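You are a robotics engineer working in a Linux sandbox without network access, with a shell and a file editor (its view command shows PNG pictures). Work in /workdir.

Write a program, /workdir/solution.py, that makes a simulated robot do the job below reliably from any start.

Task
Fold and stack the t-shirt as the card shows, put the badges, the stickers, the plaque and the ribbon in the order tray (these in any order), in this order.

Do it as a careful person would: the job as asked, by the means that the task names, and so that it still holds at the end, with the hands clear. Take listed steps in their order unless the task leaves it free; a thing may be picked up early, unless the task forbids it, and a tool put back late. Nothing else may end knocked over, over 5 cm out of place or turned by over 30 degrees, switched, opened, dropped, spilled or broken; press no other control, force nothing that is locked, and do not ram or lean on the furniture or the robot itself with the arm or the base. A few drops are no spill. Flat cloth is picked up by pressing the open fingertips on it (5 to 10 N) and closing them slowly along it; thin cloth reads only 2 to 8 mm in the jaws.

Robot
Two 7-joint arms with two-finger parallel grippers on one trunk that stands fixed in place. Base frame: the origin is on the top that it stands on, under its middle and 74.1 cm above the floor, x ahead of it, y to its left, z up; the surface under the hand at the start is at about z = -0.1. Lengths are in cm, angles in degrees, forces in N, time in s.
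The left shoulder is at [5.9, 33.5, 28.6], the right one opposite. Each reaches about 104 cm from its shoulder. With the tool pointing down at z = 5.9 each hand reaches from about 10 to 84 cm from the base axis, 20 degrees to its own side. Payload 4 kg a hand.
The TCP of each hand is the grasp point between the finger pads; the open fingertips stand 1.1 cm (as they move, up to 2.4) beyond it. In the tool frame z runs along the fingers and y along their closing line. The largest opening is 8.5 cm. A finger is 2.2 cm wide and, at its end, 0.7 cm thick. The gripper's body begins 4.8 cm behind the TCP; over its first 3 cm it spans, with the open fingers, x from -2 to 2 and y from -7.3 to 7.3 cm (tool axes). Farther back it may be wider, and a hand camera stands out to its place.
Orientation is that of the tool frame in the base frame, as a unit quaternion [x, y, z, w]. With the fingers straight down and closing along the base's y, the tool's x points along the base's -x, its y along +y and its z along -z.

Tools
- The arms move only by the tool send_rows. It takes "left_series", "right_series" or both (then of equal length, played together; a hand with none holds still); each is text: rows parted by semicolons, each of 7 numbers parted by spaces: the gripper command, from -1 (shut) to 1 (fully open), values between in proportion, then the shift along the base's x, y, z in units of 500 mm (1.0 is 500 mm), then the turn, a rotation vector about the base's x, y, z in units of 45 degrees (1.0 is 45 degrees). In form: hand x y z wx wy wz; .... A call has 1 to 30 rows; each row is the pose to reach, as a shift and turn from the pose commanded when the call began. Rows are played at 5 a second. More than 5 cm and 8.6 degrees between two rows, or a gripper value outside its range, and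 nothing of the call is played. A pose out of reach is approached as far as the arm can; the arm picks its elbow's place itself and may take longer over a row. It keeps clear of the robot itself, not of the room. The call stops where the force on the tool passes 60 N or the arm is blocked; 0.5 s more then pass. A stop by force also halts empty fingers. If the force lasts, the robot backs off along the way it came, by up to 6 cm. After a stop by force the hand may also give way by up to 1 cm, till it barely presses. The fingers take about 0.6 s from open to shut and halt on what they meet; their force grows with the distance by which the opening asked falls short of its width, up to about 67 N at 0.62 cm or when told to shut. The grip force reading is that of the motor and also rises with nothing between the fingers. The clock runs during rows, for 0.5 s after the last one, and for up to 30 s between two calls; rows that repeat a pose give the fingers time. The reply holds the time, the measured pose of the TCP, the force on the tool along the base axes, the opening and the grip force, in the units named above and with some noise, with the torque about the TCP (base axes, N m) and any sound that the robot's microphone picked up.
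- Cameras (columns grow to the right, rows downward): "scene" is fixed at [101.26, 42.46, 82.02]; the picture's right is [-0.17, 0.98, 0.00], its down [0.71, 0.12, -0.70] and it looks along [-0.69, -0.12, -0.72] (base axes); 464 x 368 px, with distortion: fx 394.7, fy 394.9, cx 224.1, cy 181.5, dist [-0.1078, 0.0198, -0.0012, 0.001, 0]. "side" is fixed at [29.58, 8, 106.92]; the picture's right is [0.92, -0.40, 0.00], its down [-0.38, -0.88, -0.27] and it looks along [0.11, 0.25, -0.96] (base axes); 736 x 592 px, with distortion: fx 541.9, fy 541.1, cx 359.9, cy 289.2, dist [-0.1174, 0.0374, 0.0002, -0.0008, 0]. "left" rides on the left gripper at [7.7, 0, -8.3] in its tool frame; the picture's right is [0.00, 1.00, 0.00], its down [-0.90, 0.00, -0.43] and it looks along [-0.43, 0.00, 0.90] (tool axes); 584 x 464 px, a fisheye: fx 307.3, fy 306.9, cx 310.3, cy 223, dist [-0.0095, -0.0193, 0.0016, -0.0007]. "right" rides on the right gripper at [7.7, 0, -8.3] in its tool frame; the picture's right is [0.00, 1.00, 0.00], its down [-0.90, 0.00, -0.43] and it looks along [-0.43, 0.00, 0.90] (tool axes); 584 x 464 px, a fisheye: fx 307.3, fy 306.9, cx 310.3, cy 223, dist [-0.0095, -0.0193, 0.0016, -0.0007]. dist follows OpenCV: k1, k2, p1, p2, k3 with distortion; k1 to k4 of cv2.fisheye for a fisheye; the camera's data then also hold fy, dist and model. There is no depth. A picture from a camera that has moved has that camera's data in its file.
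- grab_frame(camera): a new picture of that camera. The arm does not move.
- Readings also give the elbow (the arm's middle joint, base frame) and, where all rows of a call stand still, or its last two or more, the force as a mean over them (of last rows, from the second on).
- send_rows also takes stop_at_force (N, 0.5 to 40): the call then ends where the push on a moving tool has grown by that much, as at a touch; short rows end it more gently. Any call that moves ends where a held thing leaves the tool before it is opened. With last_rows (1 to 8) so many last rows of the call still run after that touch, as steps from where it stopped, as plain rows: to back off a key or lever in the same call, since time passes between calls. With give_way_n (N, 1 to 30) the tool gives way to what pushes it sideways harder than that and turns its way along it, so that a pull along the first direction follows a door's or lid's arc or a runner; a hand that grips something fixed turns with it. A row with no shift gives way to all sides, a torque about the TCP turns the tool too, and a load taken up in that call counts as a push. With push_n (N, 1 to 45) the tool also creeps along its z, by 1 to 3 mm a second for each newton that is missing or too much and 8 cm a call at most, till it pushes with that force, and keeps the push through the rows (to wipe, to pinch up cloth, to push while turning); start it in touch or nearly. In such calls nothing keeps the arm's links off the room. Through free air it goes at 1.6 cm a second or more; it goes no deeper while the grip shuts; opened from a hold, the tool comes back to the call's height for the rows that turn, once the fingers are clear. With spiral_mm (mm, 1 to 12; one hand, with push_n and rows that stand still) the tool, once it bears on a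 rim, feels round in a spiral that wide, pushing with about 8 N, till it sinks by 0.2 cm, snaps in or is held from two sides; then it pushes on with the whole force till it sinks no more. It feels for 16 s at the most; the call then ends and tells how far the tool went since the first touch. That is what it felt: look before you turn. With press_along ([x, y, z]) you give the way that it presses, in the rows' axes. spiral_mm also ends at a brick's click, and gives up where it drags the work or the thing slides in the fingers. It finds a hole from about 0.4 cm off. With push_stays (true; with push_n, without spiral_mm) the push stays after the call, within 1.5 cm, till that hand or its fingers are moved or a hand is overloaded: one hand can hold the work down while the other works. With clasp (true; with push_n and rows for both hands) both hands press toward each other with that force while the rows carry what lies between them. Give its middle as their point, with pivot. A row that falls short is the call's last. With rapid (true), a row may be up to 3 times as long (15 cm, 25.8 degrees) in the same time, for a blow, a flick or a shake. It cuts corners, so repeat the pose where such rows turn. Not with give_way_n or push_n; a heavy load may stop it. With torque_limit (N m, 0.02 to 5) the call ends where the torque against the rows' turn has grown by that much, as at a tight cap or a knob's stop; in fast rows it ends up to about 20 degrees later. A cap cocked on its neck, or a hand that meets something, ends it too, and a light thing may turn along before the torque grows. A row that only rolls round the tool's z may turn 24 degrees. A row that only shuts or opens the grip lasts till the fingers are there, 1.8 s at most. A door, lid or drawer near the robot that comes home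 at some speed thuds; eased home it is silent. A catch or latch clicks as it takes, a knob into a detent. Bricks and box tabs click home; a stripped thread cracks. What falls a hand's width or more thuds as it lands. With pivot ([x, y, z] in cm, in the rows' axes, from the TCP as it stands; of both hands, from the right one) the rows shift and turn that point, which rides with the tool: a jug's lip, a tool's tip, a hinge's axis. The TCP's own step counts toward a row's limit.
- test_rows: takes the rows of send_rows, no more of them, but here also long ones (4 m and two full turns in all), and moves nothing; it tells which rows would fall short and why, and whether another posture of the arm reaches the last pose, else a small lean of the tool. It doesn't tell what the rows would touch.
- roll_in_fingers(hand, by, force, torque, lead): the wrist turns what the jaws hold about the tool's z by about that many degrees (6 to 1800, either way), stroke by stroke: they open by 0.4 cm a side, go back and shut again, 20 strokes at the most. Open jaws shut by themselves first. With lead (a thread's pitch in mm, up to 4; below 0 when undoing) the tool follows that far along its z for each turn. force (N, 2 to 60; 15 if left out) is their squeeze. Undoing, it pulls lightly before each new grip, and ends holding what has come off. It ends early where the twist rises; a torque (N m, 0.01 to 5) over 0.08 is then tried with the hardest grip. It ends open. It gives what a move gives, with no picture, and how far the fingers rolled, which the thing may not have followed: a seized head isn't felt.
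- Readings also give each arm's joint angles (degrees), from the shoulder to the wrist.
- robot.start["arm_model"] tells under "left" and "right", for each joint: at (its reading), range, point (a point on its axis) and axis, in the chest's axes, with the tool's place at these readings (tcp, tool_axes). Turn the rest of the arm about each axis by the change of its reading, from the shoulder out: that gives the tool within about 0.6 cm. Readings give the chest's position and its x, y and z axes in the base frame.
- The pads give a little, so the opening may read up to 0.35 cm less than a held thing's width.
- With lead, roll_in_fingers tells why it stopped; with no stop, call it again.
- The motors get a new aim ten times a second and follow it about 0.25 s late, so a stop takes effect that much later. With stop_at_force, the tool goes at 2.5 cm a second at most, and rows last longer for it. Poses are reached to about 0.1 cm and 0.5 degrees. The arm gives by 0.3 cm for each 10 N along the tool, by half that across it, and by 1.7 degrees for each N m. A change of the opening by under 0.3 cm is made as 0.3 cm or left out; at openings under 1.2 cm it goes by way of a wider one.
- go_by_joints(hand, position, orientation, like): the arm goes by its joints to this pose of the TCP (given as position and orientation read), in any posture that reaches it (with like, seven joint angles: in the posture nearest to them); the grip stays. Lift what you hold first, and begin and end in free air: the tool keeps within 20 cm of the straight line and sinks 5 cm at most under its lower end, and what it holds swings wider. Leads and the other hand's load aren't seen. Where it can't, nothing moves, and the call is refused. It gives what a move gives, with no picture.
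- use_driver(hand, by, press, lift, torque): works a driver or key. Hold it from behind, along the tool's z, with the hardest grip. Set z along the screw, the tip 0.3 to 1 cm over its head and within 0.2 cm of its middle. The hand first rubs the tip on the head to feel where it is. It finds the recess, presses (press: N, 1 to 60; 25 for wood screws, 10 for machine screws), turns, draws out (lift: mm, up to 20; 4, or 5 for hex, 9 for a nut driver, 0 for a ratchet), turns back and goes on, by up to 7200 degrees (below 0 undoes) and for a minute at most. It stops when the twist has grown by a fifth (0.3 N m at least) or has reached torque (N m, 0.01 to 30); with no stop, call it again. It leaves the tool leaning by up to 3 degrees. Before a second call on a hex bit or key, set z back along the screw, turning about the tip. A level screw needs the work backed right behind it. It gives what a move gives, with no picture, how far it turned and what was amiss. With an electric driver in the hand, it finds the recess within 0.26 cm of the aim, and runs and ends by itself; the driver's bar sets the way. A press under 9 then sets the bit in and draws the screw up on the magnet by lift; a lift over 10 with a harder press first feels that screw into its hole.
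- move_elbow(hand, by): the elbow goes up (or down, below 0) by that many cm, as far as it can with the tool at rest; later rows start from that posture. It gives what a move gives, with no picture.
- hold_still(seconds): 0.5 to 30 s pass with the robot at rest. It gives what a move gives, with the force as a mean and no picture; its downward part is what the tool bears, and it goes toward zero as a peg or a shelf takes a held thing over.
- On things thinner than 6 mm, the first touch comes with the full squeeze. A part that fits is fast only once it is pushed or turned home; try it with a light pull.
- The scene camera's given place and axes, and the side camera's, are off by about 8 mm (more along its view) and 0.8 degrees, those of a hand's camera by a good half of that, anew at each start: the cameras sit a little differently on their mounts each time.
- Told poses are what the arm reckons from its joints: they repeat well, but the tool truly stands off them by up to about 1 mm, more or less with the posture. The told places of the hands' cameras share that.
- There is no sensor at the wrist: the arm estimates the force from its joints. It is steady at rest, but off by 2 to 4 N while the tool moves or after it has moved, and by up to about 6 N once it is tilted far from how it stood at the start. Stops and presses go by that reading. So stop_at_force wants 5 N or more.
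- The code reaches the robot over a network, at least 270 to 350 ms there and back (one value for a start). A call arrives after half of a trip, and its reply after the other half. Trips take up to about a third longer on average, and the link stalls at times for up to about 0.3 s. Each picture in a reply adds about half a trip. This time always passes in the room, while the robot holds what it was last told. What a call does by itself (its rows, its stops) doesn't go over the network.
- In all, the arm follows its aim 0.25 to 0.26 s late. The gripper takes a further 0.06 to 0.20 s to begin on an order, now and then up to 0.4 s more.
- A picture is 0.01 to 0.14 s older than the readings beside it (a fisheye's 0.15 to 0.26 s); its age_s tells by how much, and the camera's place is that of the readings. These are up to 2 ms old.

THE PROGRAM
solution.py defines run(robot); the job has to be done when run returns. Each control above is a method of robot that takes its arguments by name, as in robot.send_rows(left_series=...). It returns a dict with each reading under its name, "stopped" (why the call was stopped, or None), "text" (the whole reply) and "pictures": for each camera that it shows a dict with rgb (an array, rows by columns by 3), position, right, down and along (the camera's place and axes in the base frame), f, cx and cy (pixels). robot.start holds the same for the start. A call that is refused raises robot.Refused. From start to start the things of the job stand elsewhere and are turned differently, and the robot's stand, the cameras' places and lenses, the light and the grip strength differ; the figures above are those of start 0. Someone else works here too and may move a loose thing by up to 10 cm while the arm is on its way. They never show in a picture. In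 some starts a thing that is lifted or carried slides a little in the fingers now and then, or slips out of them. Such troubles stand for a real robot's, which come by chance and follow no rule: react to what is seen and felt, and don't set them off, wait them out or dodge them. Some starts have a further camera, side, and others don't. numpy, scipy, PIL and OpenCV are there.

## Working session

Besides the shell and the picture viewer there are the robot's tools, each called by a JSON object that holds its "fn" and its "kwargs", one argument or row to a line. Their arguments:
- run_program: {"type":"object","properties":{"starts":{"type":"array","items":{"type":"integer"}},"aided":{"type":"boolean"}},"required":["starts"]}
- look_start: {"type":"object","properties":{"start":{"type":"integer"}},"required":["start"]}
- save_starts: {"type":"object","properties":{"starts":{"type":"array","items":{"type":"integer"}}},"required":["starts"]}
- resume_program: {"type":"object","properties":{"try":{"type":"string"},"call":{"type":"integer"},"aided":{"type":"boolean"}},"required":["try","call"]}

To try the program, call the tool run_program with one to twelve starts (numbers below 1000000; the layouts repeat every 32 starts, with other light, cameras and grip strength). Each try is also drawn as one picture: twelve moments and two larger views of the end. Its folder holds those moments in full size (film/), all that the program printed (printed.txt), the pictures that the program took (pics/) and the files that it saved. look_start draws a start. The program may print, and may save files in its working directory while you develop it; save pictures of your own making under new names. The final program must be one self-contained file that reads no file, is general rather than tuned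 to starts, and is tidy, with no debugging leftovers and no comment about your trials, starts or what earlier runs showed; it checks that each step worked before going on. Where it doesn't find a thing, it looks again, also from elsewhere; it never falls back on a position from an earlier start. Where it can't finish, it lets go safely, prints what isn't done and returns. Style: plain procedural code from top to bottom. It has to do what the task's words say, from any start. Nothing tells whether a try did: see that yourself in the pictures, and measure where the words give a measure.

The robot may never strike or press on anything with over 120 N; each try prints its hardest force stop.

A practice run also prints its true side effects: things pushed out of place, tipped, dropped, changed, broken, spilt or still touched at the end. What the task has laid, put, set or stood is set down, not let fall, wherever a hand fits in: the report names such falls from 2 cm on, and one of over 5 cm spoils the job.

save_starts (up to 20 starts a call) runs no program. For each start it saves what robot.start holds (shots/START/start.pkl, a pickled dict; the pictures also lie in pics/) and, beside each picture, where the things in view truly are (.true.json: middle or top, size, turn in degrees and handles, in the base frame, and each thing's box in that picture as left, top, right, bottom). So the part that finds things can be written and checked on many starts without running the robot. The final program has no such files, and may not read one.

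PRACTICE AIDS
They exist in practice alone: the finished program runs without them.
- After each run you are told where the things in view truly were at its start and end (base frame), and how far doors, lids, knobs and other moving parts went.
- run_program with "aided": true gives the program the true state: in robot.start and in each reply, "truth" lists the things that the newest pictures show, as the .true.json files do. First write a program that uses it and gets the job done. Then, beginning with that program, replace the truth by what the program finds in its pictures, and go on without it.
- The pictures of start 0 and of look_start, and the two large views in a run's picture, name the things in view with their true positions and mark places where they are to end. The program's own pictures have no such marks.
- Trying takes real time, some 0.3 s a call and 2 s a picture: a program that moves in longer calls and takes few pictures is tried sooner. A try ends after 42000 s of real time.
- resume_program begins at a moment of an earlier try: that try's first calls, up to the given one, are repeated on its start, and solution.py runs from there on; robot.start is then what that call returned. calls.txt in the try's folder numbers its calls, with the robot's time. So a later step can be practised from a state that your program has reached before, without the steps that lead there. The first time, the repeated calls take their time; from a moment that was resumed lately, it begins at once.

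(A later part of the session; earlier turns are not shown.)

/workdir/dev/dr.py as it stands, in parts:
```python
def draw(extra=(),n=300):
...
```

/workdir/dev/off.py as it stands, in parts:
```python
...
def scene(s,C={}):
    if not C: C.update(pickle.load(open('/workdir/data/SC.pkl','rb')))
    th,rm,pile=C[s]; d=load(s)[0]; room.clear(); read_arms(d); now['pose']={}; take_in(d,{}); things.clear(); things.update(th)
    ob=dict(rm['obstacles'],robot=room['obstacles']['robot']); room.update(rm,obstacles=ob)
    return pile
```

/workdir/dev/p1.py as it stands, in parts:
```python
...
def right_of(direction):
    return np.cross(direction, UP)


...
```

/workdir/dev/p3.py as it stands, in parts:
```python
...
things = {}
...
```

```bash
cd /workdir/dev && cat p2.py p3.py
```

```text
# ---------------------------------------------------------------- seeing

# A colour is a hue, how far it may be off, and the least saturation.
GREEN, BLUE = (132, 36, 0.26), (219, 22, 0.3)
mounts = {hand: np.eye(4) for hand in HANDS}


def view_of(picture, hand):
    """A hand camera's picture with its colours evened out and a mask of what the robot itself does not hide."""
    f, cx, cy = picture["f"], picture["cx"], picture["cy"]
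    rows, columns = np.indices(picture["rgb"].shape[:2])
    across, down = np.abs(columns - cx) / f, (rows - cy) / f
    fingers = down > np.where(across < 0.27, 0.52, np.maximum(0.1, 0.55 * across - 0.13)) * (now["opening"][hand] > 8)
    view = {"hand": hand, "lens": np.array([[f, 0, cx], [0, picture["fy"], cy], [0, 0, 1]]), "dist": np.array(picture["dist"], float),
            "told": pose_from(np.c_[picture["right"], picture["down"], picture["along"]], picture["position"]),
            "grey": cv2.cvtColor(picture["rgb"], cv2.COLOR_RGB2GRAY), "clear": np.uint8((np.hypot(across, down) < 1.02) & ~fingers)}
    own, others = (spheres(forward(h, now["joints"][h])[1], RADII) for h in (hand, other(hand)))
    balls = np.r_[own[:-len(HAND_BALLS)], others, room["obstacles"]["robot"]]
    sizes = f * (balls[:, 3] + 1.5) / np.linalg.norm(balls[:, :3] - picture["position"], axis=1)
    for (column, row), size in zip(pixels_of(view, balls[:, :3]), sizes):
        cv2.circle(view["clear"], (int(column), int(row)), int(size), 0, -1)
    rgb = cv2.GaussianBlur(picture["rgb"].astype(np.float32), (0, 0), 0.7)
    for dull in (0.33, 0.2):
        plain = (view["clear"] > 0) & (cv2.cvtColor(rgb, cv2.COLOR_RGB2HSV)[..., 1] < dull)
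        rgb *= 128 / np.median(np.r_[rgb[plain], [[128] * 3]], axis=0)
    view["hsv"] = cv2.cvtColor(rgb, cv2.COLOR_RGB2HSV)
    return view


def snap(robot, hand):
    return view_of(robot.grab_frame(camera=hand)["pictures"][hand], hand)


def pixels_of(view, points):
    camera = view["told"] @ mounts[view["hand"]]
    local = (points - camera[:3, 3]) @ camera[:3, :3]
    reach = np.linalg.norm(local[..., :2], axis=-1, keepdims=True) + 1e-9
    angle = np.arctan2(reach, local[..., 2:])
    bent = np.where(angle < 1.3, angle * np.polyval(np.r_[view["dist"][::-1], 1], angle ** 2), 100)
    return local[..., :2] * bent / reach * view["lens"].diagonal()[:2] + view["lens"][:2, 2]


def coloured(view, colour):
    hue, saturation, value = cv2.split(view["hsv"])
    return (np.abs(wrap(hue - colour[0])) < colour[1]) & (saturation > colour[2]) & (value > 25)


def grid_about(middle, forwards, half, cell):
    """A level square of points; its first index runs along forwards, its second to the right of that."""
    steps = np.arange(-half, half, cell) + cell / 2
    return middle + steps[:, None, None] * forwards + steps[:, None] * right_of(forwards)


def shares(views, grid, colours):
    """For each colour, the share of the views that show it at each point; and which points are seen at all."""
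    seen, shown = 0.0, 0.0
    for view in views:
        pixels = pixels_of(view, grid).astype(np.float32)
        sample = lambda mask: cv2.remap(np.float32(mask * view["clear"]), pixels, None, cv2.INTER_LINEAR)
        seen = seen + sample(1)
        shown = shown + np.array([sample(coloured(view, colour)) for colour in colours])
    return shown / np.maximum(seen, max(len(views) / 4.5, 1)), seen > 0.99


def matched_rays(views):
    """For the marks that two views have in common: the numbers of both views and the rays in each camera's axes."""
    sift, matcher, marks = cv2.SIFT_create(900, contrastThreshold=0.025), cv2.BFMatcher(), []
    for number, view in enumerate(views):
        keys, looks = sift.detectAndCompute(view["grey"], view["clear"])
        if len(keys) > 5:
            pixels = np.array([[key.pt for key in keys]]) - 0.25
            flat = cv2.fisheye.undistortPoints(pixels, view["lens"], view["dist"])[0]
            marks.append((number, unit(np.c_[flat, np.ones(len(flat))]), looks))
    numbers, rays = [], []
    for (i, rays_i, looks_i), (j, rays_j, looks_j) in itertools.combinations(marks, 2):
        for best, second in matcher.knnMatch(looks_i, looks_j, k=2):
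            if best.distance < 0.75 * second.distance:
                numbers.append((i, j))
                rays.append((rays_i[best.queryIdx], rays_j[best.trainIdx]))
    if len(rays) < 50:
        raise Trouble("the pictures have too little in common")
    return np.array(numbers), np.array(rays)


def crossings(views, numbers, rays):
    """Where pairs of rays come closest, by what angle (radians) they miss, and whether they cross at a good angle."""
    cameras = np.array([view["told"] @ mounts[view["hand"]] for view in views])[numbers]
    a, b = np.einsum("nkij,nkj->kni", cameras[..., :3, :3], rays)
    base, normal = cameras[:, 1, :3, 3] - cameras[:, 0, :3, 3], np.cross(a, b)
    sine = np.linalg.norm(normal, axis=1)
    depth_a, depth_b = ((np.cross(base, ray) * normal).sum(1) / sine ** 2 for ray in (b, a))
    miss = (base * normal).sum(1) / np.linalg.norm(np.c_[np.cross(base, a), np.cross(base, b)], axis=1)
    return cameras[:, 0, :3, 3] + depth_a[:, None] * a, miss, (np.minimum(depth_a, depth_b) > 12) & (sine > 0.12)


def calibrate(views):
    """Finds how the cameras truly sit on the hands. Returns the places of the marks that the views have in common."""
    numbers, rays = matched_rays(views)

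    def misses(errors):
        for hand, error in zip(HANDS, errors.reshape(2, 6)):
            mounts[hand] = pose_from(Rotation.from_rotvec(error[:3], degrees=True).as_matrix(), error[3:])
        miss = crossings(views, numbers, rays)[1] / tolerance
        return np.r_[miss / np.hypot(1, miss), errors]

    errors = np.zeros(12)
    for tolerance in (0.02, 0.006, 0.002):
        errors = optimize.least_squares(misses, errors).x
    misses(errors)
    points, miss, sound = crossings(views, numbers, rays)
    return points[sound & (np.abs(miss) < 0.003)]


# ---------------------------------------------------------------- finding the things

ITEMS = ("ribbon", "plaque", "stickers", "badges")  # by their hues, from purple through red to yellow
# For each thing: its colour, the least and the most area that it covers, and the height of its outline.
looks = {"shirt": (GREEN, 120, 2000, 0.4), "pile": (GREEN, 250, 900, 3.0), "tray": (BLUE, 200, 600, 3.1)}
things = {}
FOUR_SIDES, TWO_SIDES = (135, 45, -45, -135), (45, -45)


def patches(mask, grid):
    mask = cv2.morphologyEx(np.uint8(mask), cv2.MORPH_CLOSE, np.ones((3, 3)))
    return [grid[c[:, 0, 1], c[:, 0, 0]] for c in cv2.findContours(mask, cv2.RETR_EXTERNAL, cv2.CHAIN_APPROX_NONE)[0] if len(c) > 12]


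def hull_of(outline):
    return cv2.convexHull(np.float32(outline[:, :2]))


def area_of(outline):
    return cv2.contourArea(hull_of(outline))


def distance_from(outline, points):
    """How far points lie outside the convex hull of an outline; below 0 inside."""
    corners = hull_of(outline)[:, 0]
    sides = unit(np.roll(corners, -1, 0) - corners)
    normals = np.c_[sides[:, 1], -sides[:, 0]]
    return (points[..., :2] @ normals.T - (normals * corners).sum(1)).max(-1)


def box_of(outline):
    """Middle, direction of the long side, length and width of the tightest rectangle round an outline."""
    middle, sides, angle = cv2.minAreaRect(hull_of(outline))
    return on_table(np.r_[middle, 0]), toward(np.float64(angle + 90 * (sides[1] > sides[0]))), max(sides), min(sides)


def note_card(marks):
    """The card is the steep plane with the most marks. The arms keep off it and off whatever is behind it."""
    marks = marks[(marks[:, 2] > 3) & (marks[:, 2] < 45) & (np.linalg.norm(marks, axis=1) < 130)]
    if len(marks) < 60:
        return
    a, b, c = marks[np.random.default_rng(0).integers(len(marks), size=(3, 400))]
    normals = unit(np.cross(b - a, c - a) + 1e-9)
    within = (np.abs(marks @ normals.T - (normals * a).sum(1)) < 0.6) & (np.abs(normals[:, 2]) < 0.55)
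    marks = marks[within[:, within.sum(0).argmax()]]
    if len(marks) < 60:
        return
    marks = marks[cKDTree(marks).query(marks, 3)[0][:, -1] < 4]
    middle = marks.mean(0)
    normal = np.linalg.svd(marks - middle, full_matrices=False)[2][2]
    back = unit(normal * [1, 1, 0]) * np.sign(normal[:2] @ middle[:2])
    side, slope = right_of(back), UP - back * normal[2] / (normal @ back)
    across = (marks - middle) @ side
    foot = middle - slope * middle[2] + np.outer(np.linspace(across.min() - 2, across.max() + 2, 12), side)
    room["back"], room["card"] = back, np.r_[foot - 2.5 * back, foot + 20 * back]
    room["obstacles"]["card"] = spheres(np.concatenate([foot + slope * z + 2.5 * back for z in np.linspace(2, 28, 7)]), 3.2)
    room["obstacles"]["wall"] = half_space(foot[0] + 32 * slope, -back, 4.0)


def note_things(views):
    """Picks the things out of the patches of colour on which the views agree."""
    grid = grid_about(on_table(25 * toward(0), 1.8), toward(0), 95, 0.4)
    within_reach = np.min([np.linalg.norm(grid - arms[hand]["foot"], axis=-1) for hand in HANDS], 0) < 92
    searched = within_reach & ((grid - room["card"][0]) @ room["back"] < 18) & (distance_from(room["card"], grid) > 0)

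    def sized(mask, least, most):
        return [p for p in patches(mask & searched, grid) if least < area_of(p) < most and box_of(p)[2] < 3.6 * box_of(p)[3]]

    hues = np.arange(258, 425, 6)
    green, blue, *bright = shares(views, grid, [GREEN, BLUE] + [(hue, 9, 0.4) for hue in hues])[0]
    cloth, trays = sized(green > 0.6, *looks["shirt"][1:3]), sized(blue > 0.6, *looks["tray"][1:3])
    squareness = lambda p: area_of(p) / np.prod(box_of(p)[2:])
    if len(cloth) < 2 or not trays:
        return
    things["pile"], things["tray"] = max(cloth, key=squareness), max(trays, key=squareness)
    things["shirt"] = max((p for p in cloth if p is not things["pile"]), key=area_of)
    small, chosen = [], []
    for hue, share in zip(hues, bright):
        for patch in sized(share > 0.55, 7, 45) + sized(share > 0.8, 7, 45):
            outside = distance_from(patch, grid)
            if box_of(patch)[2] < 9 and share[outside < 0].max() > 0.85 and share[np.abs(outside - 3) < 1].mean() < 0.22:
                small.append((share[outside < 0].sum(), hue, patch))
    for _, hue, patch in sorted(small, key=lambda entry: -entry[0]):
        if all(distance_from(taken, patch.mean(0)) > 0.5 for taken in cloth + [entry[1] for entry in chosen]):
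            chosen.append((hue, patch))
    chosen.sort(key=lambda entry: sum(distance_from(things[name], entry[1].mean(0)) for name in ("pile", "tray")))
    if len(chosen) >= len(ITEMS):
        for name, (hue, patch) in zip(ITEMS, sorted(chosen[:len(ITEMS)], key=lambda entry: entry[0])):
            things[name], looks[name] = patch, ((hue, 15, 0.3), 9, 60, 2.5)


def keep_off(names):
    """Makes the rims of these things obstacles for the arms."""
    rims = [on_table(things[name][::max(round(len(things[name]) / box_of(things[name])[2]), 1)], 2.4) for name in names]
    room["obstacles"]["things"] = spheres(np.concatenate(rims + [np.zeros((0, 3))]), 0.9, 2.0)


def plan_round(spot, closing, rolls, hands=HANDS, leans=np.zeros((4, 2))):
    """A stroke that rolls a hand above a spot, so that its camera looks from several sides."""
    strokes = [plan([[station(spot, closing + way * roll, lean, twist=60, tilt=20) for roll, lean in zip(rolls, leans)]], hands) for way in (1, -1)]
    effort = lambda stroke: stroke["cost"] + sum(np.abs(joints[0] - now["joints"][h]).max() for h, joints in stroke["joints"].items()) / 300
    return min(strokes, key=effort)


def look_round(robot, stroke):
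    (hand, poses), = stroke["poses"].items()
    views = [snap(robot, hand)]
    for start, end in zip(stroke["marks"], stroke["marks"][1:]):
        move(robot, {hand: [(pose, FULLY_OPEN) for pose in poses[start + 1:end + 1]]})
        views.append(snap(robot, hand))
    return views


def survey(robot):
    """Looks all round with both hands, from further places if need be. Returns the views."""
    views = [snap(robot, hand) for hand in HANDS]
    between = np.mean([now["pose"][hand][1, 3] for hand in HANDS])
    for ahead, aside, height in ((30, between, 36), (36, between / 3, 42), (28, 1.4 * between, 42)):
        rounds = {}
        for hand, sign in zip(HANDS, (1, -1)):
            spot, leans = np.array([ahead, aside + 19 * sign, height]), np.array([[0, 0], [-14, 0], [0, 0], [-8, -10 * sign]])
            stroke = plan_round(spot, heading(spot - arms[hand]["foot"]) + 90, FOUR_SIDES, [hand], leans)
            if stroke["cost"] < 10:
                rounds[hand] = stroke
        travel(robot, {hand: stroke["joints"][hand][0] for hand, stroke in rounds.items()})
        for stroke in rounds.values():
            views += look_round(robot, stroke)
        note_card(calibrate(views))
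        if "card" in room:
            note_things(views)
        if ITEMS[0] in things:
            return views
    raise Trouble("not all things of the job are to be seen")


def open_hands(robot, hands=HANDS):
    ways = {hand: [(now["pose"][hand], FULLY_OPEN)] for hand in hands if now["opening"][hand] < FULLY_OPEN}
    if ways:
        move(robot, ways)


def trace(views, name, height=None):
    """A thing's outline near its last known place, or None; and whether all of it is seen."""
    colour, least, most, usual = looks[name]
    last, _, length, _ = box_of(things[name])
    grid = grid_about(on_table(last, height or usual), toward(0), length / 2 + 16, 0.1 if name in ITEMS else 0.15)
    (share,), seen = shares(views, grid, [colour])
    found = [p for p in patches(share > min(0.5 + 0.03 * len(views), 0.75), grid) if least / 2 < area_of(p) < most]
    if name in ITEMS:
        found = [p for p in found if all(distance_from(things[n], p.mean(0)) > -0.5 for n in ITEMS + ("pile",) if n != name)]
    if not found:
        return None, False
    outline = min(found, key=lambda p: (np.linalg.norm(p.mean(0) - last) + 10) / area_of(p))
    rim = grid[seen & ~ndimage.binary_erosion(seen, iterations=2)]
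    return outline, area_of(outline) > least and np.sum(cKDTree(rim).query(outline)[0] < 0.2) < 3


def look_at(robot, name, above, rolls=FOUR_SIDES, height=None):
    """Measures a thing's outline from above, with further looks until all of it is seen. Returns the views."""
    last, lengthwise, _, _ = box_of(things[name])
    views, aim = [], last
    open_hands(robot)
    for attempt in range(6):
        stroke = plan_round(on_table(aim, above), heading(lengthwise) + 45, rolls)
        if stroke["cost"] < 20:
            get_ready(robot, stroke)
            views += look_round(robot, stroke)
        outline, whole = trace(views, name, height) if views else (None, False)
        if outline is None:
            views, aim, above = [], last + 10 * toward(137.0 * attempt), min(above + 6, 42)
        elif whole and np.linalg.norm(box_of(outline)[0] - aim) < above / 4 or attempt >= 2:
            things[name] = outline
            return views
        else:
            views, aim, rolls = [], box_of(outline)[0], FOUR_SIDES
    raise Trouble(f"the {name} cannot be found")


def has_moved(view, name):
    """Whether a view shows that a thing no longer lies where it was measured."""
    middle, _, length, _ = box_of(things[name])
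    grid = grid_about(on_table(middle, looks[name][3]), toward(0), length / 2 + 4, 0.2)
    (shown,), seen = shares([view], grid, [(looks[name][0][0], 70 if name in ITEMS else 180, 0.15)])
    inside = seen & (distance_from(things[name], grid) < -0.3)
    print("   fill", name, inside.sum(), "%.2f" % shown[inside].mean())
    return inside.sum() > 50 and shown[inside].mean() < 0.6


def leeway_on_table(points):
    """How far points are from all that stands on the table, except the shirt. The table is known to reach
    as far as things stand on it."""
    ring = toward(np.arange(0, 360, 30))
    standing = [things[name] for name in things if name != "shirt"] + [5.2 * ring] + [arms[h]["foot"] + 6.2 * ring for h in HANDS]
    axes = np.array([room["back"], -room["back"], right_of(room["back"]), -right_of(room["back"])])
    edges = (np.concatenate(standing + [room["card"][:12] + 6 * room["back"]]) @ axes.T).max(0)
    return np.min([(edges - points @ axes.T).min(-1) + 1] + [distance_from(p, points) for p in standing + [room["card"]]], 0)


def feel_table(robot):
    """Touches a bare spot near the shirt with shut fingers, to learn the table's height."""
    spots = grid_about(things["shirt"].mean(0), toward(0), 30, 2).reshape(-1, 3)
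    bare = np.minimum(leeway_on_table(spots), distance_from(things["shirt"], spots))
    spot = spots[np.argmin(5 * np.maximum(9 - bare, 0) + np.linalg.norm(spots - 32 * toward(0), axis=1))]
    stroke = plan([[station(on_table(spot, height), 0, twist=200, tilt=5) for height in (HOVER + 3, 0)]])
    get_ready(robot, stroke)
    (hand, poses), = stroke["poses"].items()
    move(robot, {hand: [(shifted(poses[-1], 2 * UP), 0)]})
    move(robot, {hand: [(shifted(poses[-1], -2.5 * UP), 0)]}, pace=0.16, stop_at_force=7)
    touched, pose, push = now["reply"]["stopped"], measured_pose(hand), now["reply"][hand + "_ft_force"][2]
    print("touch", hand, pose[:3, 3].tolist(), pose[2, :2].tolist(), push, touched)
    move(robot, {hand: [(shifted(pose, UP), 0), (poses[0], FULLY_OPEN)]})
    if not touched:
        raise Trouble("the table was not felt")
    room["table"] = pose[2, 3] - abs(pose[2, 0])
```

```bash
cd /workdir/dev && cat p5.py dbg.py e15.py e16.py mk.sh ed.py off.py h1.py h1.sh fake.py dr.py
```

```text
# ---------------------------------------------------------------- the order tray

TIP_HEIGHT = 0.7
CARRY_HEIGHT = 4.7
CARTON_GRIP, FIRM_GRIP = 3.5, 12.0


def finger_points(middle, closing, opening):
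    """Points that cover both fingers, seen from above."""
    across, along = np.meshgrid([-1.1, 0, 1.1], np.outer([-1, 1], opening / 2 + np.array([0, 1.3])).ravel())
    return middle + along.reshape(-1, 1) * toward(closing) + across.reshape(-1, 1) * toward(closing + 90)


def grips_on(name):
    """Ways to grip an item, the roomiest first: the fingers' leeway, the heading of the closing line, the item's width."""
    middle, lengthwise, length, width = box_of(things[name])
    is_round = area_of(things[name]) < 0.86 * length * width and length < 1.25 * width
    grips = []
    for turn in range(0, 180, 15) if is_round else (90, 0):
        closing = heading(lengthwise) + turn
        size = np.ptp(things[name] @ toward(closing))
        fingers = finger_points(middle, closing, size + 1)
        leeway = min(distance_from(things[n], fingers).min() for n in things if n != name)
        if size < FULLY_OPEN - 0.9:
            grips.append((min(leeway, 1.5 if is_round or turn else 0.1), closing, size))
    return sorted(grips, reverse=True)


def places_in_tray(name, closing, size, placed):
    """Pairs of a place and a turn at which the item and the fingers fit into the tray, with the most room left over first."""
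    middle, lengthwise, length, width = box_of(things["tray"])
    lengthwise = lengthwise * np.sign(lengthwise @ (middle - room["card"].mean(0)))
    centre = box_of(things[name])[0]
    shape = np.r_[things[name][::6], finger_points(centre, closing, size + 0.4), [centre]] - centre
    spots = grid_about(middle, lengthwise, length / 2, 0.5).reshape(-1, 3)
    options = []
    for quarter in range(4):
        turn = wrap(heading(lengthwise) + 90 * quarter - closing)
        covered = spots[:, None] + Rotation.from_euler("z", turn, degrees=True).apply(shape)
        leeway = np.min([-distance_from(things["tray"], covered) - 0.5] + [distance_from(things[n], covered) for n in placed], (0, 2))
        offsets = covered - middle
        costs = 20 * np.maximum(1.2 - leeway, 0) ** 2 - (offsets @ lengthwise).min(1) - 0.3 * (offsets @ right_of(lengthwise)).min(1)
        options.append((costs.min() + abs(turn) / 100, spots[np.argmin(costs)], turn))
    return sorted(options, key=lambda option: option[0])


def placing_track(place, closing):
    return [station(on_table(place, height), closing, twist=4, tilt=4) for height in (TIP_HEIGHT + CARRY_HEIGHT, TIP_HEIGHT, HOVER)]


def item_stroke(name, placed):
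    """An item that stands beside the pile is first taken past it."""
    middle, options = box_of(things[name])[0], []
    past = middle + room["back"] * max(((things["pile"] - middle) @ room["back"]).max() + 3, 0)
    for leeway, closing, size in grips_on(name)[:4]:
        for cost, place, turn in places_in_tray(name, closing, size, placed)[:3]:
            stroke = plan([placing_track(middle, closing)[::-1] + placing_track(past, closing)[:1] + placing_track(place, closing + turn)])
            stroke.update(size=size, opening=min(size + 1 + 2 * np.clip(leeway, 0, 0.6), FULLY_OPEN), turn=turn, place=place)
            options.append((stroke["cost"] + cost - 8 * leeway, stroke))
    if not options:
        raise Trouble(f"the {name} cannot be gripped")
    return min(options, key=lambda option: option[0])[1]


def grip_gently(robot, hand, size, force):
    """Shuts the fingers until they press with a force. Returns whether they hold something of the expected size.
    The gripper makes no change as small as one of these steps, so each goes by way of a wider opening."""
    for opening in np.arange(size + 0.1, max(size - 2, 1.2), -0.16):
        move(robot, {hand: [(now["pose"][hand], opening + wider) for wider in (0.52, 0.52, 0, 0)]})
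        print("   grip %.2f" % opening, now["reply"][hand + "_width"], now["reply"][hand + "_gripper_force"])
        if now["reply"][hand + "_gripper_force"] > force:
            return now["reply"][hand + "_width"] < size + 0.9
    return False


def lower(robot, hand, pose):
    """Lowers a held item until it bears on something. Returns whether it came down as far as the pose."""
    move(robot, {hand: [(shifted(pose, -0.5 * UP), now["opening"][hand])]}, pace=0.35, stop_at_force=6)
    return now["pose"][hand][2, 3] < pose[2, 3] + 1.6


def let_go_and_rise(robot, hand):
    pose, loose = now["pose"][hand], min(max(now["reply"][hand + "_width"] + 0.9, 2), FULLY_OPEN)
    rise = max(room["table"] + HOVER - pose[2, 3], 1) * UP
    move(robot, {hand: [(pose, loose)] * 3 + [(shifted(pose, rise / 3), loose), (shifted(pose, rise), loose)]}, pace=[1, 1, 1, 2, 4])


def put_in_tray(robot, name, placed):
    """One try at taking an item to a free place in the tray. It is put back if that place turns out not to be free."""
    stroke, middle = item_stroke(name, placed), box_of(things[name])[0]
    (hand, poses), = stroke["poses"].items()
    _, down, lifted, _, over, set_down, _ = stroke["marks"]
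    print(name, hand, "cost %.1f" % stroke["cost"], middle, np.array(box_of(things[name])[2:] + (stroke["size"], stroke["opening"], stroke["turn"])), stroke["place"])
    get_ready(robot, stroke)
    move(robot, {hand: [(shifted(poses[down], 7.5 * UP), FULLY_OPEN)]})
    if has_moved(snap(robot, hand), name):
        raise Trouble(f"the {name} has been moved")
    move(robot, {hand: [(shifted(poses[down], height * UP), stroke["opening"]) for height in (7.5, 7.5, 6, 4)]})
    move(robot, {hand: [(shifted(poses[down], -0.3 * UP), stroke["opening"])]}, stop_at_force=10)
    if now["reply"]["stopped"] or not grip_gently(robot, hand, stroke["size"], CARTON_GRIP if name == "badges" else FIRM_GRIP):
        raise Trouble(f"the fingers missed the {name}")
    way = [(pose, now["opening"][hand]) for pose in poses[lifted:over + 1]]
    move(robot, {hand: way}, pace=2.5)
    if not has_moved(snap(robot, hand), "tray") and lower(robot, hand, poses[set_down]):
        things[name] = stroke["place"] + Rotation.from_euler("z", stroke["turn"], degrees=True).apply(things[name] - middle)
    else:
        move(robot, {hand: way[::-1]}, pace=2.5)
        lower(robot, hand, poses[down])
    show("down")
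    let_go_and_rise(robot, hand)


def in_tray(name):
    return distance_from(things["tray"], things[name]).max() < 0.3


def fill_tray(robot):
    for name in ITEMS:
        look_at(robot, name, HOVER + 3)
    for _ in range(3 * len(ITEMS)):
        views = look_at(robot, "tray", 24, TWO_SIDES)
        placed = [name for name in ITEMS if in_tray(name)]
        if len(placed) == len(ITEMS):
            keep("tray", views, box_of(things["tray"])[0] - 22 * room["back"], room["back"])
            return
        name = max((n for n in ITEMS[::-1] if n not in placed), key=lambda n: min(grips_on(n)[0][0], 0.6))
        try:
            put_in_tray(robot, name, placed)
        except Trouble as trouble:
            print("Trying again:", trouble)
            for hand in HANDS:
                let_go_and_rise(robot, hand)
        look_at(robot, name, HOVER + 3)
    raise Trouble("not all things would go into the tray")
import re, os, time, builtins, pickle
NUM = int(re.findall(r'start(\d+)', os.getcwd())[-1]) if 'start' in os.getcwd() else 0
LOG = open('log.txt', 'w'); T0 = time.time()
np.set_printoptions(precision=1, suppress=True, linewidth=170)
def print(*a, **k):
    builtins.print(*a, file=LOG, flush=True)
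def show(tag=''):
    r = now['reply']
    print(f"[{time.time()-T0:.0f}s t={r['time']}] {tag}", *[f"{h[0]}: {measured_pose(h)[:3, 3]} Fz{r[h+'_ft_force'][2]} w{r[h+'_width']}" for h in HANDS], (r.get('stopped') or '')[:70])
    if tag in ('ready', 'carried') and len(KEPT) == 5: cv2.imwrite(f's_{tag}.png', ROBOT.grab_frame(camera='scene')['pictures']['scene']['rgb'][..., ::-1])
    if tag.startswith('TROUBLE'): print(*[now['joints'][h] for h in HANDS], re.findall(r'\(row.*?\)', r['text'])[:2])
def tee(r):
    for t in r.get('truth', []):
        if t['name'] == 'green t-shirt': return t
_go = go
def go(robot, hand, joints, splits=2):
    t, q = now['reply']['time'], now['joints'][hand]
    _go(robot, hand, joints, splits)
    e = np.abs(now['joints'][hand] - joints).max()
    if VERBOSE or e > 6 or splits < 2: print('     go', hand, splits, 'by %.0f in %.1f s, off %.1f' % (np.abs(joints - q).max(), now['reply']['time'] - t, e))
VERBOSE = False
KEPT = []
def keep(tag, views, at, way):
    out = things.get({'end': 'pile', 'tray': 'tray'}.get(tag, 'shirt'))
    m = at + 22 * way; m[2] = room['table'] + {'end': 4.5, 'tray': 2.5}.get(tag, .5); g = grid_about(m, way, 28, .14)
    im = np.zeros(g.shape, 'uint8')
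    for v in views[::-1]:
        px = pixels_of(v, g).astype('f'); ok = cv2.remap(v['clear'], px, None, 0) > 0
        im[ok] = cv2.remap(v['rgb'], px, None, 1)[ok]
    im = im[::-1, :, ::-1].copy()
    for p in out[::4]: cv2.circle(im, (int(((p - m) @ right_of(way) + 28) / .14), int((28 - (p - m) @ way) / .14)), 0, (255, 255, 255), -1)
    cv2.imwrite(f'k{len(KEPT):02d}_{tag}.png', im)
    KEPT.append(dict(tag=tag, views=[{k: x for k, x in v.items() if k not in ('hsv', 'grey')} for v in views], at=at, way=way, things=dict(things), room=dict(room), mounts=dict(mounts), time=now['reply']['time']))
    pickle.dump(KEPT, open('kept.pkl', 'wb'))
    show(f'{tag} {len(views)} views'); t = tee(views[-1])
    if t: print('    truth', {k: v for k, v in t.items() if k not in ('name', 'box')})
def snap(robot, hand):
    r = robot.grab_frame(camera=hand)
    return dict(view_of(r['pictures'][hand], hand), rgb=r['pictures'][hand]['rgb'], truth=r.get('truth', []))
def run(robot):
    import traceback
    global ROBOT; ROBOT = robot
    try: run2(robot)
    except Trouble as e: show('TROUBLE ' + str(e))
    except Exception: print(traceback.format_exc())
ARC, LIMP = (0.38, 0.58), (0.47, 0.44)
VAR = {0: (5.2, 6.5, 45, 3, 1.6, 0.3, ARC, 0), 26: (5.2, 6.5, 60, 0, 1.6, 0.3, ARC, 0), 13: (5.2, 6.5, 45, 3, 1.6, 0.0, ARC, 0), 4: (4.5, 5.5, 45, 3, 1.2, 0.3, ARC, 0),
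       1: (4.5, 5.5, 45, 1, 1.6, 0.0, ARC, 0), 2: (5.2, 6.5, 60, 3, 1.6, 0.3, ARC, 0), 14: (5.2, 6.5, 30, 3, 1.6, -0.3, ARC, 0), 16: (4.5, 5.5, 60, 3, 2.2, 0.0, ARC, 0),
       10: (5.2, 6.5, 45, 3, 1.6, 0.3, LIMP, 0), 19: (4.5, 5.5, 45, 3, 1.6, 0.3, ARC, 0), 20: (5.2, 6.5, 45, 1, 2.2, -0.6, ARC, 0), 8: (4.0, 5, 45, 2, 1.6, 0.3, ARC, 0)}
GRIP_IN, GRIP_OPEN, STACK_LEAN, STACK_DRAG, STACK_END, SWEEP, MID, OVER = VAR[NUM % 32]
def run2(robot):
    print(VAR[NUM % 32])
    read_arms(robot.start); take_in(robot.start, {})
    views = survey(robot); show('surveyed')
    feel_table(robot)
    fold_shirt(robot, views)
    cv2.imwrite('s_end.png', robot.grab_frame(camera='scene')['pictures']['scene']['rgb'][..., ::-1])
def run2(robot):
    read_arms(robot.start); take_in(robot.start, {})
    views = survey(robot); show('surveyed %d' % len(views))
    feel_table(robot)
    things["shirt"] = trace(views, "shirt")[0]
    pile = measure_pile(robot)
    pickle.dump((dict(things), dict(room), pile), open('scene.pkl', 'wb')); print(pile)
    fill_tray(robot)
#!/bin/bash
cd /workdir/dev; cat "$@" > ../solution.py; python3 -m py_compile ../solution.py
import re
def sub(f,a,b):
    s=open(f).read(); assert a in s,(f,a); open(f,'w').write(s.replace(a,b))
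def fn(f,name,new):
    s=open(f).read(); m=re.search(r'^def %s\(.*?(?=^\n\n|\Z)'%name,s,re.S|re.M); open(f,'w').write(s[:m.start()]+new.lstrip('\n')+s[m.end()+(0 if new else 2):])
# offline helpers
import glob,time,sys
for f in 'p1 p2 p3 p4 p5'.split(): exec(compile(open(f'/workdir/dev/{f}.py').read(),f+'.py','exec'))
from truth import load,S,pickle
from montage import montage
np.set_printoptions(precision=1,suppress=True,linewidth=200)
S11=[0,1,4,9,10,13,18,19,21,25,26,28]
def mk(p):
    h=p['hand']; M=p['pose']; z=M[:3,2]
    st=plan([[station(M[:3,3],heading(M[:3,1]),np.degrees(-z),5,5)]],[h]); now['joints'][h]=st['joints'][h][0]
    v=view_of(p,h); v['rgb']=p['rgb']; return v
def load11(s):
    D=pickle.load(open(f'/workdir/data/011_start{s}/data.pkl','rb')); T=load(s)[1]
    read_arms(D['start']); now['pose']={}; take_in(D['start'],{})
    V={'survey':[dict(view_of(D['start']['pictures'][h],h),rgb=D['start']['pictures'][h]['rgb']) for h in HANDS]}
    mk(D['survey'][4])
    for k in D:
        if k!='start': V[k]=V.get(k,[])+[mk(p) for p in D[k]]
    room['table']=T['badges']['foot_top_z'][0]
    return V,T
def orth(v,g): return cv2.remap(v['rgb'],pixels_of(v,g).astype('f'),None,cv2.INTER_LINEAR)[::-1,:,::-1].copy()
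def scene(s,C={}):
    if not C: C.update(pickle.load(open('/workdir/data/SC.pkl','rb')))
    th,rm,pile=C[s]; d=load(s)[0]; room.clear(); read_arms(d); now['pose']={}; take_in(d,{}); things.clear(); things.update(th)
    ob=dict(rm['obstacles'],robot=room['obstacles']['robot']); room.update(rm,obstacles=ob)
    return pile
# kinematic dry run of the cloth part
exec(open('kv.py').read()); from fake import Fake
import builtins,os
K=kept('014',11); SH=[np.c_[(k['things']['shirt']-k['at'])@k['way'],(k['things']['shirt']-k['at'])@right_of(k['way'])] for k in K]
c,s_=np.cos(.152),np.sin(.152); SH[0]=(SH[0]-[6,5.4])@np.array([[c,s_],[-s_,c]]); SH[3]*=[1,.93]; SH[4]=SH[4]*[.95,.93]+[2.2,0]
rng=np.random.default_rng(int(os.environ.get('SEED',0)))
def show(*a): pass
def snap(r,h): return None
def trace(v,name,h=None): return things[name],True
def keep(tag,views,at,way):
    global stage
    if stage<2: at=at+rng.normal(size=3)*[.7,.7,0]
    if stage<5: things['shirt']=at+SH[stage]@[way,right_of(way)]
    stage+=1
def measure_pile(robot): look_at(robot,'pile',25); return PILE
_cc=carry_cloth
def carry_cloth(robot,*a):
    pickle.dump((a,dict(now['joints'])),open(f'/tmp/tr{s}_{stage}.pkl','wb')); robot.worst=0; r=_cc(robot,*a); builtins.print('w%.2f'%robot.worst,end=' | ' if robot.worst<.7 else ' '+robot.why+'\n'); return r
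def print(*a):
    if str(a[0]).startswith('stroke'): builtins.print(a[0][12:],end=' ')
    if str(a[0]).startswith('place'): builtins.print(*a)
_bp=best_place
def best_place(*a):
    f=f'/tmp/bp{s}_{len(a[0])}_{stage}.pkl'
    if os.environ.get('NEW') or not os.path.exists(f): pickle.dump(_bp(*a),open(f,'wb'))
    return pickle.load(open(f,'rb'))
_tr=travel
def travel(robot,goals):
    try: _tr(robot,goals)
    except Trouble: pickle.dump((s,dict(now['joints']),goals),open(f'/tmp/fail{s}.pkl','wb')); raise
for s in map(int,sys.argv[1:]):
    PILE=scene(s); stage=0; f=Fake(s,globals()); now['opening']=dict.fromkeys(HANDS,8.5); builtins.print('==',s,end=' ')
    try: fold_shirt(f,None); builtins.print(f.r['time'])
    except Trouble as e: builtins.print('TROUBLE',stage,e)
export OMP_NUM_THREADS=1 OPENBLAS_NUM_THREADS=1
python3 h1.py 0 1 4 9 10 13 > /tmp/o1 2>&1 & python3 h1.py 18 19 21 25 26 28 > /tmp/o2 2>&1; wait; cat /tmp/o1 /tmp/o2
import sys, numpy as np
from truth import load
from scipy.spatial.transform import Rotation as R
class Fake:
    """Kinematic stand-in with min-norm IK."""
    class Refused(Exception): pass
    def __init__(s, n, g, truth=None):
        d, T = load(n); s.start = d; s.r = dict(d); d['truth'] = list(T.values()); s.truth = truth; s.n = 0; s.g = g; s.worst = 0
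    def set(s, h, q):
        M = s.g['forward'](h, q)[0]
        s.r[h + '_joint angles'] = q.tolist(); s.r[h + '_position'] = M[:3, 3] - 2.4 * M[:3, 2]; s.r[h + '_orientation'] = R.from_matrix(M[:3, :3]).as_quat()
    def ik(s, h, q, p, rot):
        lo, hi = s.g['arms'][h]['range']
        for i in range(12):
            M = s.g['forward'](h, q + .01 * np.eye(8, 7, -1))[0]
            e = np.c_[(p - M[:, :3, 3] + 2.4 * M[:, :3, 2]) / 100, (rot * R.from_matrix(M[:, :3, :3]).inv()).as_rotvec()]
            if np.abs(e[0]).max() < 2e-4: return q, True
            J = (e[0] - e[1:]).T / np.radians(.01)
            q = np.clip(q + np.degrees(J.T @ np.linalg.solve(J @ J.T + 1e-4 * np.eye(6), e[0])), lo, hi)
        return q, np.abs(e[0]).max() < 3e-3
    def send_rows(s, **k):
        s.r = dict(s.r, stopped=None); Q2 = {}
        for h in ('left', 'right'):
            q = np.array(s.r[h + '_joint angles']); Q2[h] = q[None]
            if h + '_series' in k:
                a = np.array([r.split() for r in k[h + '_series'].split(';')], float); assert len(a) <= 30
                P = np.r_[np.zeros((1, 3)), a[:, 1:4] * 50]; Q = R.from_rotvec(np.r_[np.zeros((1, 3)), a[:, 4:] * 45], degrees=True)
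                assert np.linalg.norm(np.diff(P, axis=0), axis=1).max() < 5, 'step'
                assert np.degrees((Q[1:] * Q[:-1].inv()).magnitude()).max() < 8.6, 'turn'
                p0, r0 = np.array(s.r[h + '_position']), R.from_quat(s.r[h + '_orientation']); qs = []; ok = True
                for i in range(1, len(P)):
                    if 'stop_at_force' in k and (p0 + P[i])[2] < 2.4: ok = False; s.r['stopped'] = 'touch'
                    if ok: q, ok = s.ik(h, q, p0 + P[i], Q[i] * r0)
                    qs.append(q)
                s.set(h, q); Q2[h] = np.array(qs)
                s.r[h + '_width'] = max(.4, round((a[-1, 0] + 1) * 4.25, 2))
        l, r = np.broadcast_arrays(Q2['left'], Q2['right'])
        G = s.g
        for h, a_, b_ in (('left', l, r), ('right', r, l)):
            B = G['forward'](h, a_)[1]; N = G['nearest'](B, G['forward'](G['other'](h), b_)[1]); c = G['closeness'](B, N); i, j = np.unravel_index(c.argmax(), c.shape)
            if c.max() > s.worst: s.worst = c.max(); s.why = f"{h[0]} row {i}/{len(c)} ball {j} tip {G['forward'](h, a_[i])[0][:3, 3]} obs {N[i, j, :4] if N[i, j, 3] < 99 else N[i, j, :3] / 1e5} q{a_[i].round()}"
        s.r['time'] = round(s.r['time'] + len(a) * .2 + .8, 1)
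        return s.r
    def go_by_joints(s, hand, position, orientation, like):
        s.r = dict(s.r, stopped=None); s.r['time'] = round(s.r['time'] + .9 + np.abs(np.array(like) - s.r[hand + '_joint angles']).max() / 40, 1); s.set(hand, np.array(like)); return s.r
    def grab_frame(s, camera):
        return dict(s.start, truth=s.truth(s) if s.truth else s.start['truth'])
def draw(extra=(),n=300):
    im=np.full((n*2//3,n,3),255,'uint8'); A=np.array([right_of(room['back']),-room['back']]); sc=n/135
    px=lambda p:np.int32((np.asarray(p)@A.T+[45,52])*sc)
    for k,o in things.items():
        if k!='shirt': cv2.fillPoly(im,[px(o)],{'pile':(0,150,0),'tray':(200,80,0)}.get(k,(0,100,255)))
    cv2.fillConvexPoly(im,cv2.convexHull(px(room['card'])),(150,150,150))
    w=room['obstacles']['wall'][0,:3]-1e5*room['back']; cv2.polylines(im,[px([w-200*A[0],w+200*A[0]])],0,(0,0,0))
    for p in [0*UP]+[arms[h]['foot'] for h in HANDS]: cv2.circle(im,px(p).tolist(),int(5*sc),(0,0,0),-1)
    cv2.polylines(im,[px([0*UP,[-15,0,0]])],0,(0,0,0),3)
    for e,c in zip(extra,[(0,160,0),(255,0,255),(0,0,255),(255,0,0)]*3): cv2.polylines(im,[px(e)],1,c,1)
    return im
```

```bash
cd /workdir/dev && cat kv.py truth.py montage.py sv.sh km.py ev.py; cat > t36.py <<'E'
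exec(open('off.py').read()); exec(open('dr.py').read())
ims=[]
for s in range(32):
    try: pile=scene(s)
    except Exception as e: continue
    f=pile['fold']; w=pile['forwards']
    im=draw([things['shirt'],np.array([f,f+w*21,f+w*17+right_of(w)*3,f+w*21])],n=300)
    cv2.putText(im,str(s),(5,195),0,.6,(0,0,0),2); ims.append(im)
while len(ims)%6: ims.append(ims[0]*0)
cv2.imwrite('a.png',np.vstack([np.hstack(ims[i:i+6]) for i in range(0,len(ims),6)]))
E
python3 t36.py
```

```text
exec(open('off.py').read())
def kept(r,s):
    import os
    f=f'/workdir/runs/{r}_start{s}/kept.pkl'
    return pickle.load(open(f if os.path.exists(f) else f.replace('runs','data'),'rb'))
def use(k): things.clear(); things.update(k['things']); room.update(k['room']); mounts.update(k['mounts'])
def pic(k,half=14,z=1,j=0,mid=None,n=420):
    use(k); m=box_of(things['pile' if k['tag']=='end' else 'shirt'])[0] if mid is None else mid
    g=grid_about(on_table(m,z),k['way'],half,2*half/n); im=orth(k['views'][j],g)
    G=im[...,1].astype('f'); c=np.median(G[n//3:2*n//3,n//3:2*n//3]); return np.clip((im*(130/c)-60)*1.8,0,255).astype('uint8')
import json,glob,pickle,numpy as np
def load(s):
    d=pickle.load(open(f'/workdir/shots/{s}/start.pkl','rb'))
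    T={}
    for f in glob.glob(f'/workdir/shots/{s}/pics/*.true.json'):
        for t in json.load(open(f))['things']:
            k=t['name']
            if 'centre' in t:
                if k.startswith('folded'): k='pileT' if t['centre'][2]>1.9 else 'pileB'
                T[k]=t
            else: T[k+'_top']=t
    return d,T
S=[s for s in range(32) if s not in (17,22)]
import sys, cv2, numpy as np
def montage(paths, cols, w, labels=None):
    ims=[]
    for i,p in enumerate(paths):
        im=cv2.imread(p) if isinstance(p,str) else p
        if im is None: im=np.zeros((int(w*.8),w,3),np.uint8)
        im=cv2.resize(im,(w,int(im.shape[0]*w/im.shape[1])),interpolation=cv2.INTER_AREA)
        cv2.putText(im,str(labels[i] if labels else i),(5,18),0,.6,(0,255,255),2)
        ims.append(im)
    h=max(i.shape[0] for i in ims)
    ims=[np.pad(i,((0,h-i.shape[0]),(0,0),(0,0))) for i in ims]
    while len(ims)%cols: ims.append(np.zeros_like(ims[0]))
    return np.vstack([np.hstack(ims[r:r+cols]) for r in range(0,len(ims),cols)])
if __name__=='__main__':
    out=sys.argv[1]; cols=int(sys.argv[2]); w=int(sys.argv[3]); ps=sys.argv[4:]
    cv2.imwrite(out,montage(ps,cols,w,[p.split('/')[-1][:-4] for p in ps]))
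# save a run's data, list its troubles
cd /workdir; for d in runs/$1_start*; do b=$(basename $d); mkdir -p data/$b; cp $d/kept.pkl $d/log.txt $d/calls.txt data/$b/ 2>/dev/null; done
grep -H -B1 -A1 -E 'TROUBLE|Traceback' runs/$1_start*/log.txt | sed 's/runs.....start//; s/.log.txt//' | cut -c1-230
import sys,glob,cv2,numpy as np
from montage import montage
# km.py run width cols pattern starts...
r,w,cols,pat=sys.argv[1],int(sys.argv[2]),int(sys.argv[3]),sys.argv[4]; ims=[];L=[]
SS=sys.argv[5:] or sorted((d.split('start')[-1] for d in glob.glob(f'/workdir/runs/{r}_start*')),key=int)
for s in SS:
    fs=sorted(f for p in pat.split(',') for f in glob.glob(f'/workdir/runs/{r}_start{s}/k*{p}*.png'))
    if cols<0: fs=(fs+['x']*20)[:-cols]
    for f in fs: ims.append(cv2.imread(f) if f!='x' else np.zeros((10,10,3),'uint8')); L.append(s+' '+f.split('/')[-1][1:-4])
cv2.imwrite('a.png',montage(ims,abs(cols),w,L))
# ev.py run [starts]: close-ups + height maps of the finished stack, with the pile's outline; truth in the pile's frame
__name__='x'; exec(open('st.py').read()); import re,ast
r=sys.argv[1]; SS=sys.argv[2:] or sorted((d.split('start')[-1] for d in glob.glob(f'/workdir/runs/{r}_start*')),key=int); ims=[];L=[]
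for s in SS:
    try: k=[k for k in kept(r,s) if k['tag']=='end'][-1]
    except Exception: continue
    f=k['way']; fold=k['at']+11*f; A=np.array([f,right_of(f),UP]); use(k)
    pile=kept(r,s)[0]['things']['pile']
    H,im=heights(k,fold+11*f,f,half=14,zs=np.arange(2,10,.2))
    im=cv2.resize(im,(420,420),interpolation=cv2.INTER_CUBIC); c=np.median(im[140:280,120:150,1]); im=np.clip((im*(130/c)-50)*1.6,0,255).astype('uint8')
    for p in ((pile-fold)@A.T)[::3]: cv2.circle(im,(int((p[1]+14)*15),int((25-p[0])*15)),0,(255,0,255),-1)
    c=H[50:240,60:220]; ims+=[im,hpic(H,4,9)]; L+=[s,'%.1f %.1f'%(np.median(c),np.percentile(c,99.5))]
    m=re.findall(r"\] end.*\n\s+truth (.*)",open(f'/workdir/runs/{r}_start{s}/log.txt').read())
    if m:
        t=ast.literal_eval(m[-1]); P=load(int(s)%32)[1].get('pileT')
        fm=lambda pts:' '.join('(%.1f,%.1f)'%tuple(p[:2]) for p in (np.array(pts)-fold)@A.T)
        print(s,'corners',fm(t['corners']),'neck',fm([t['neck']]),'hem',fm(t['own_corners'][:2]),'top %.1f'%(t['top_z']-room['table']),'| pile',P and fm(P['corners']),P and '%.1f'%(P['top_z']-room['table']))
cv2.imwrite('a.png',montage(ims,6,310,L))
```

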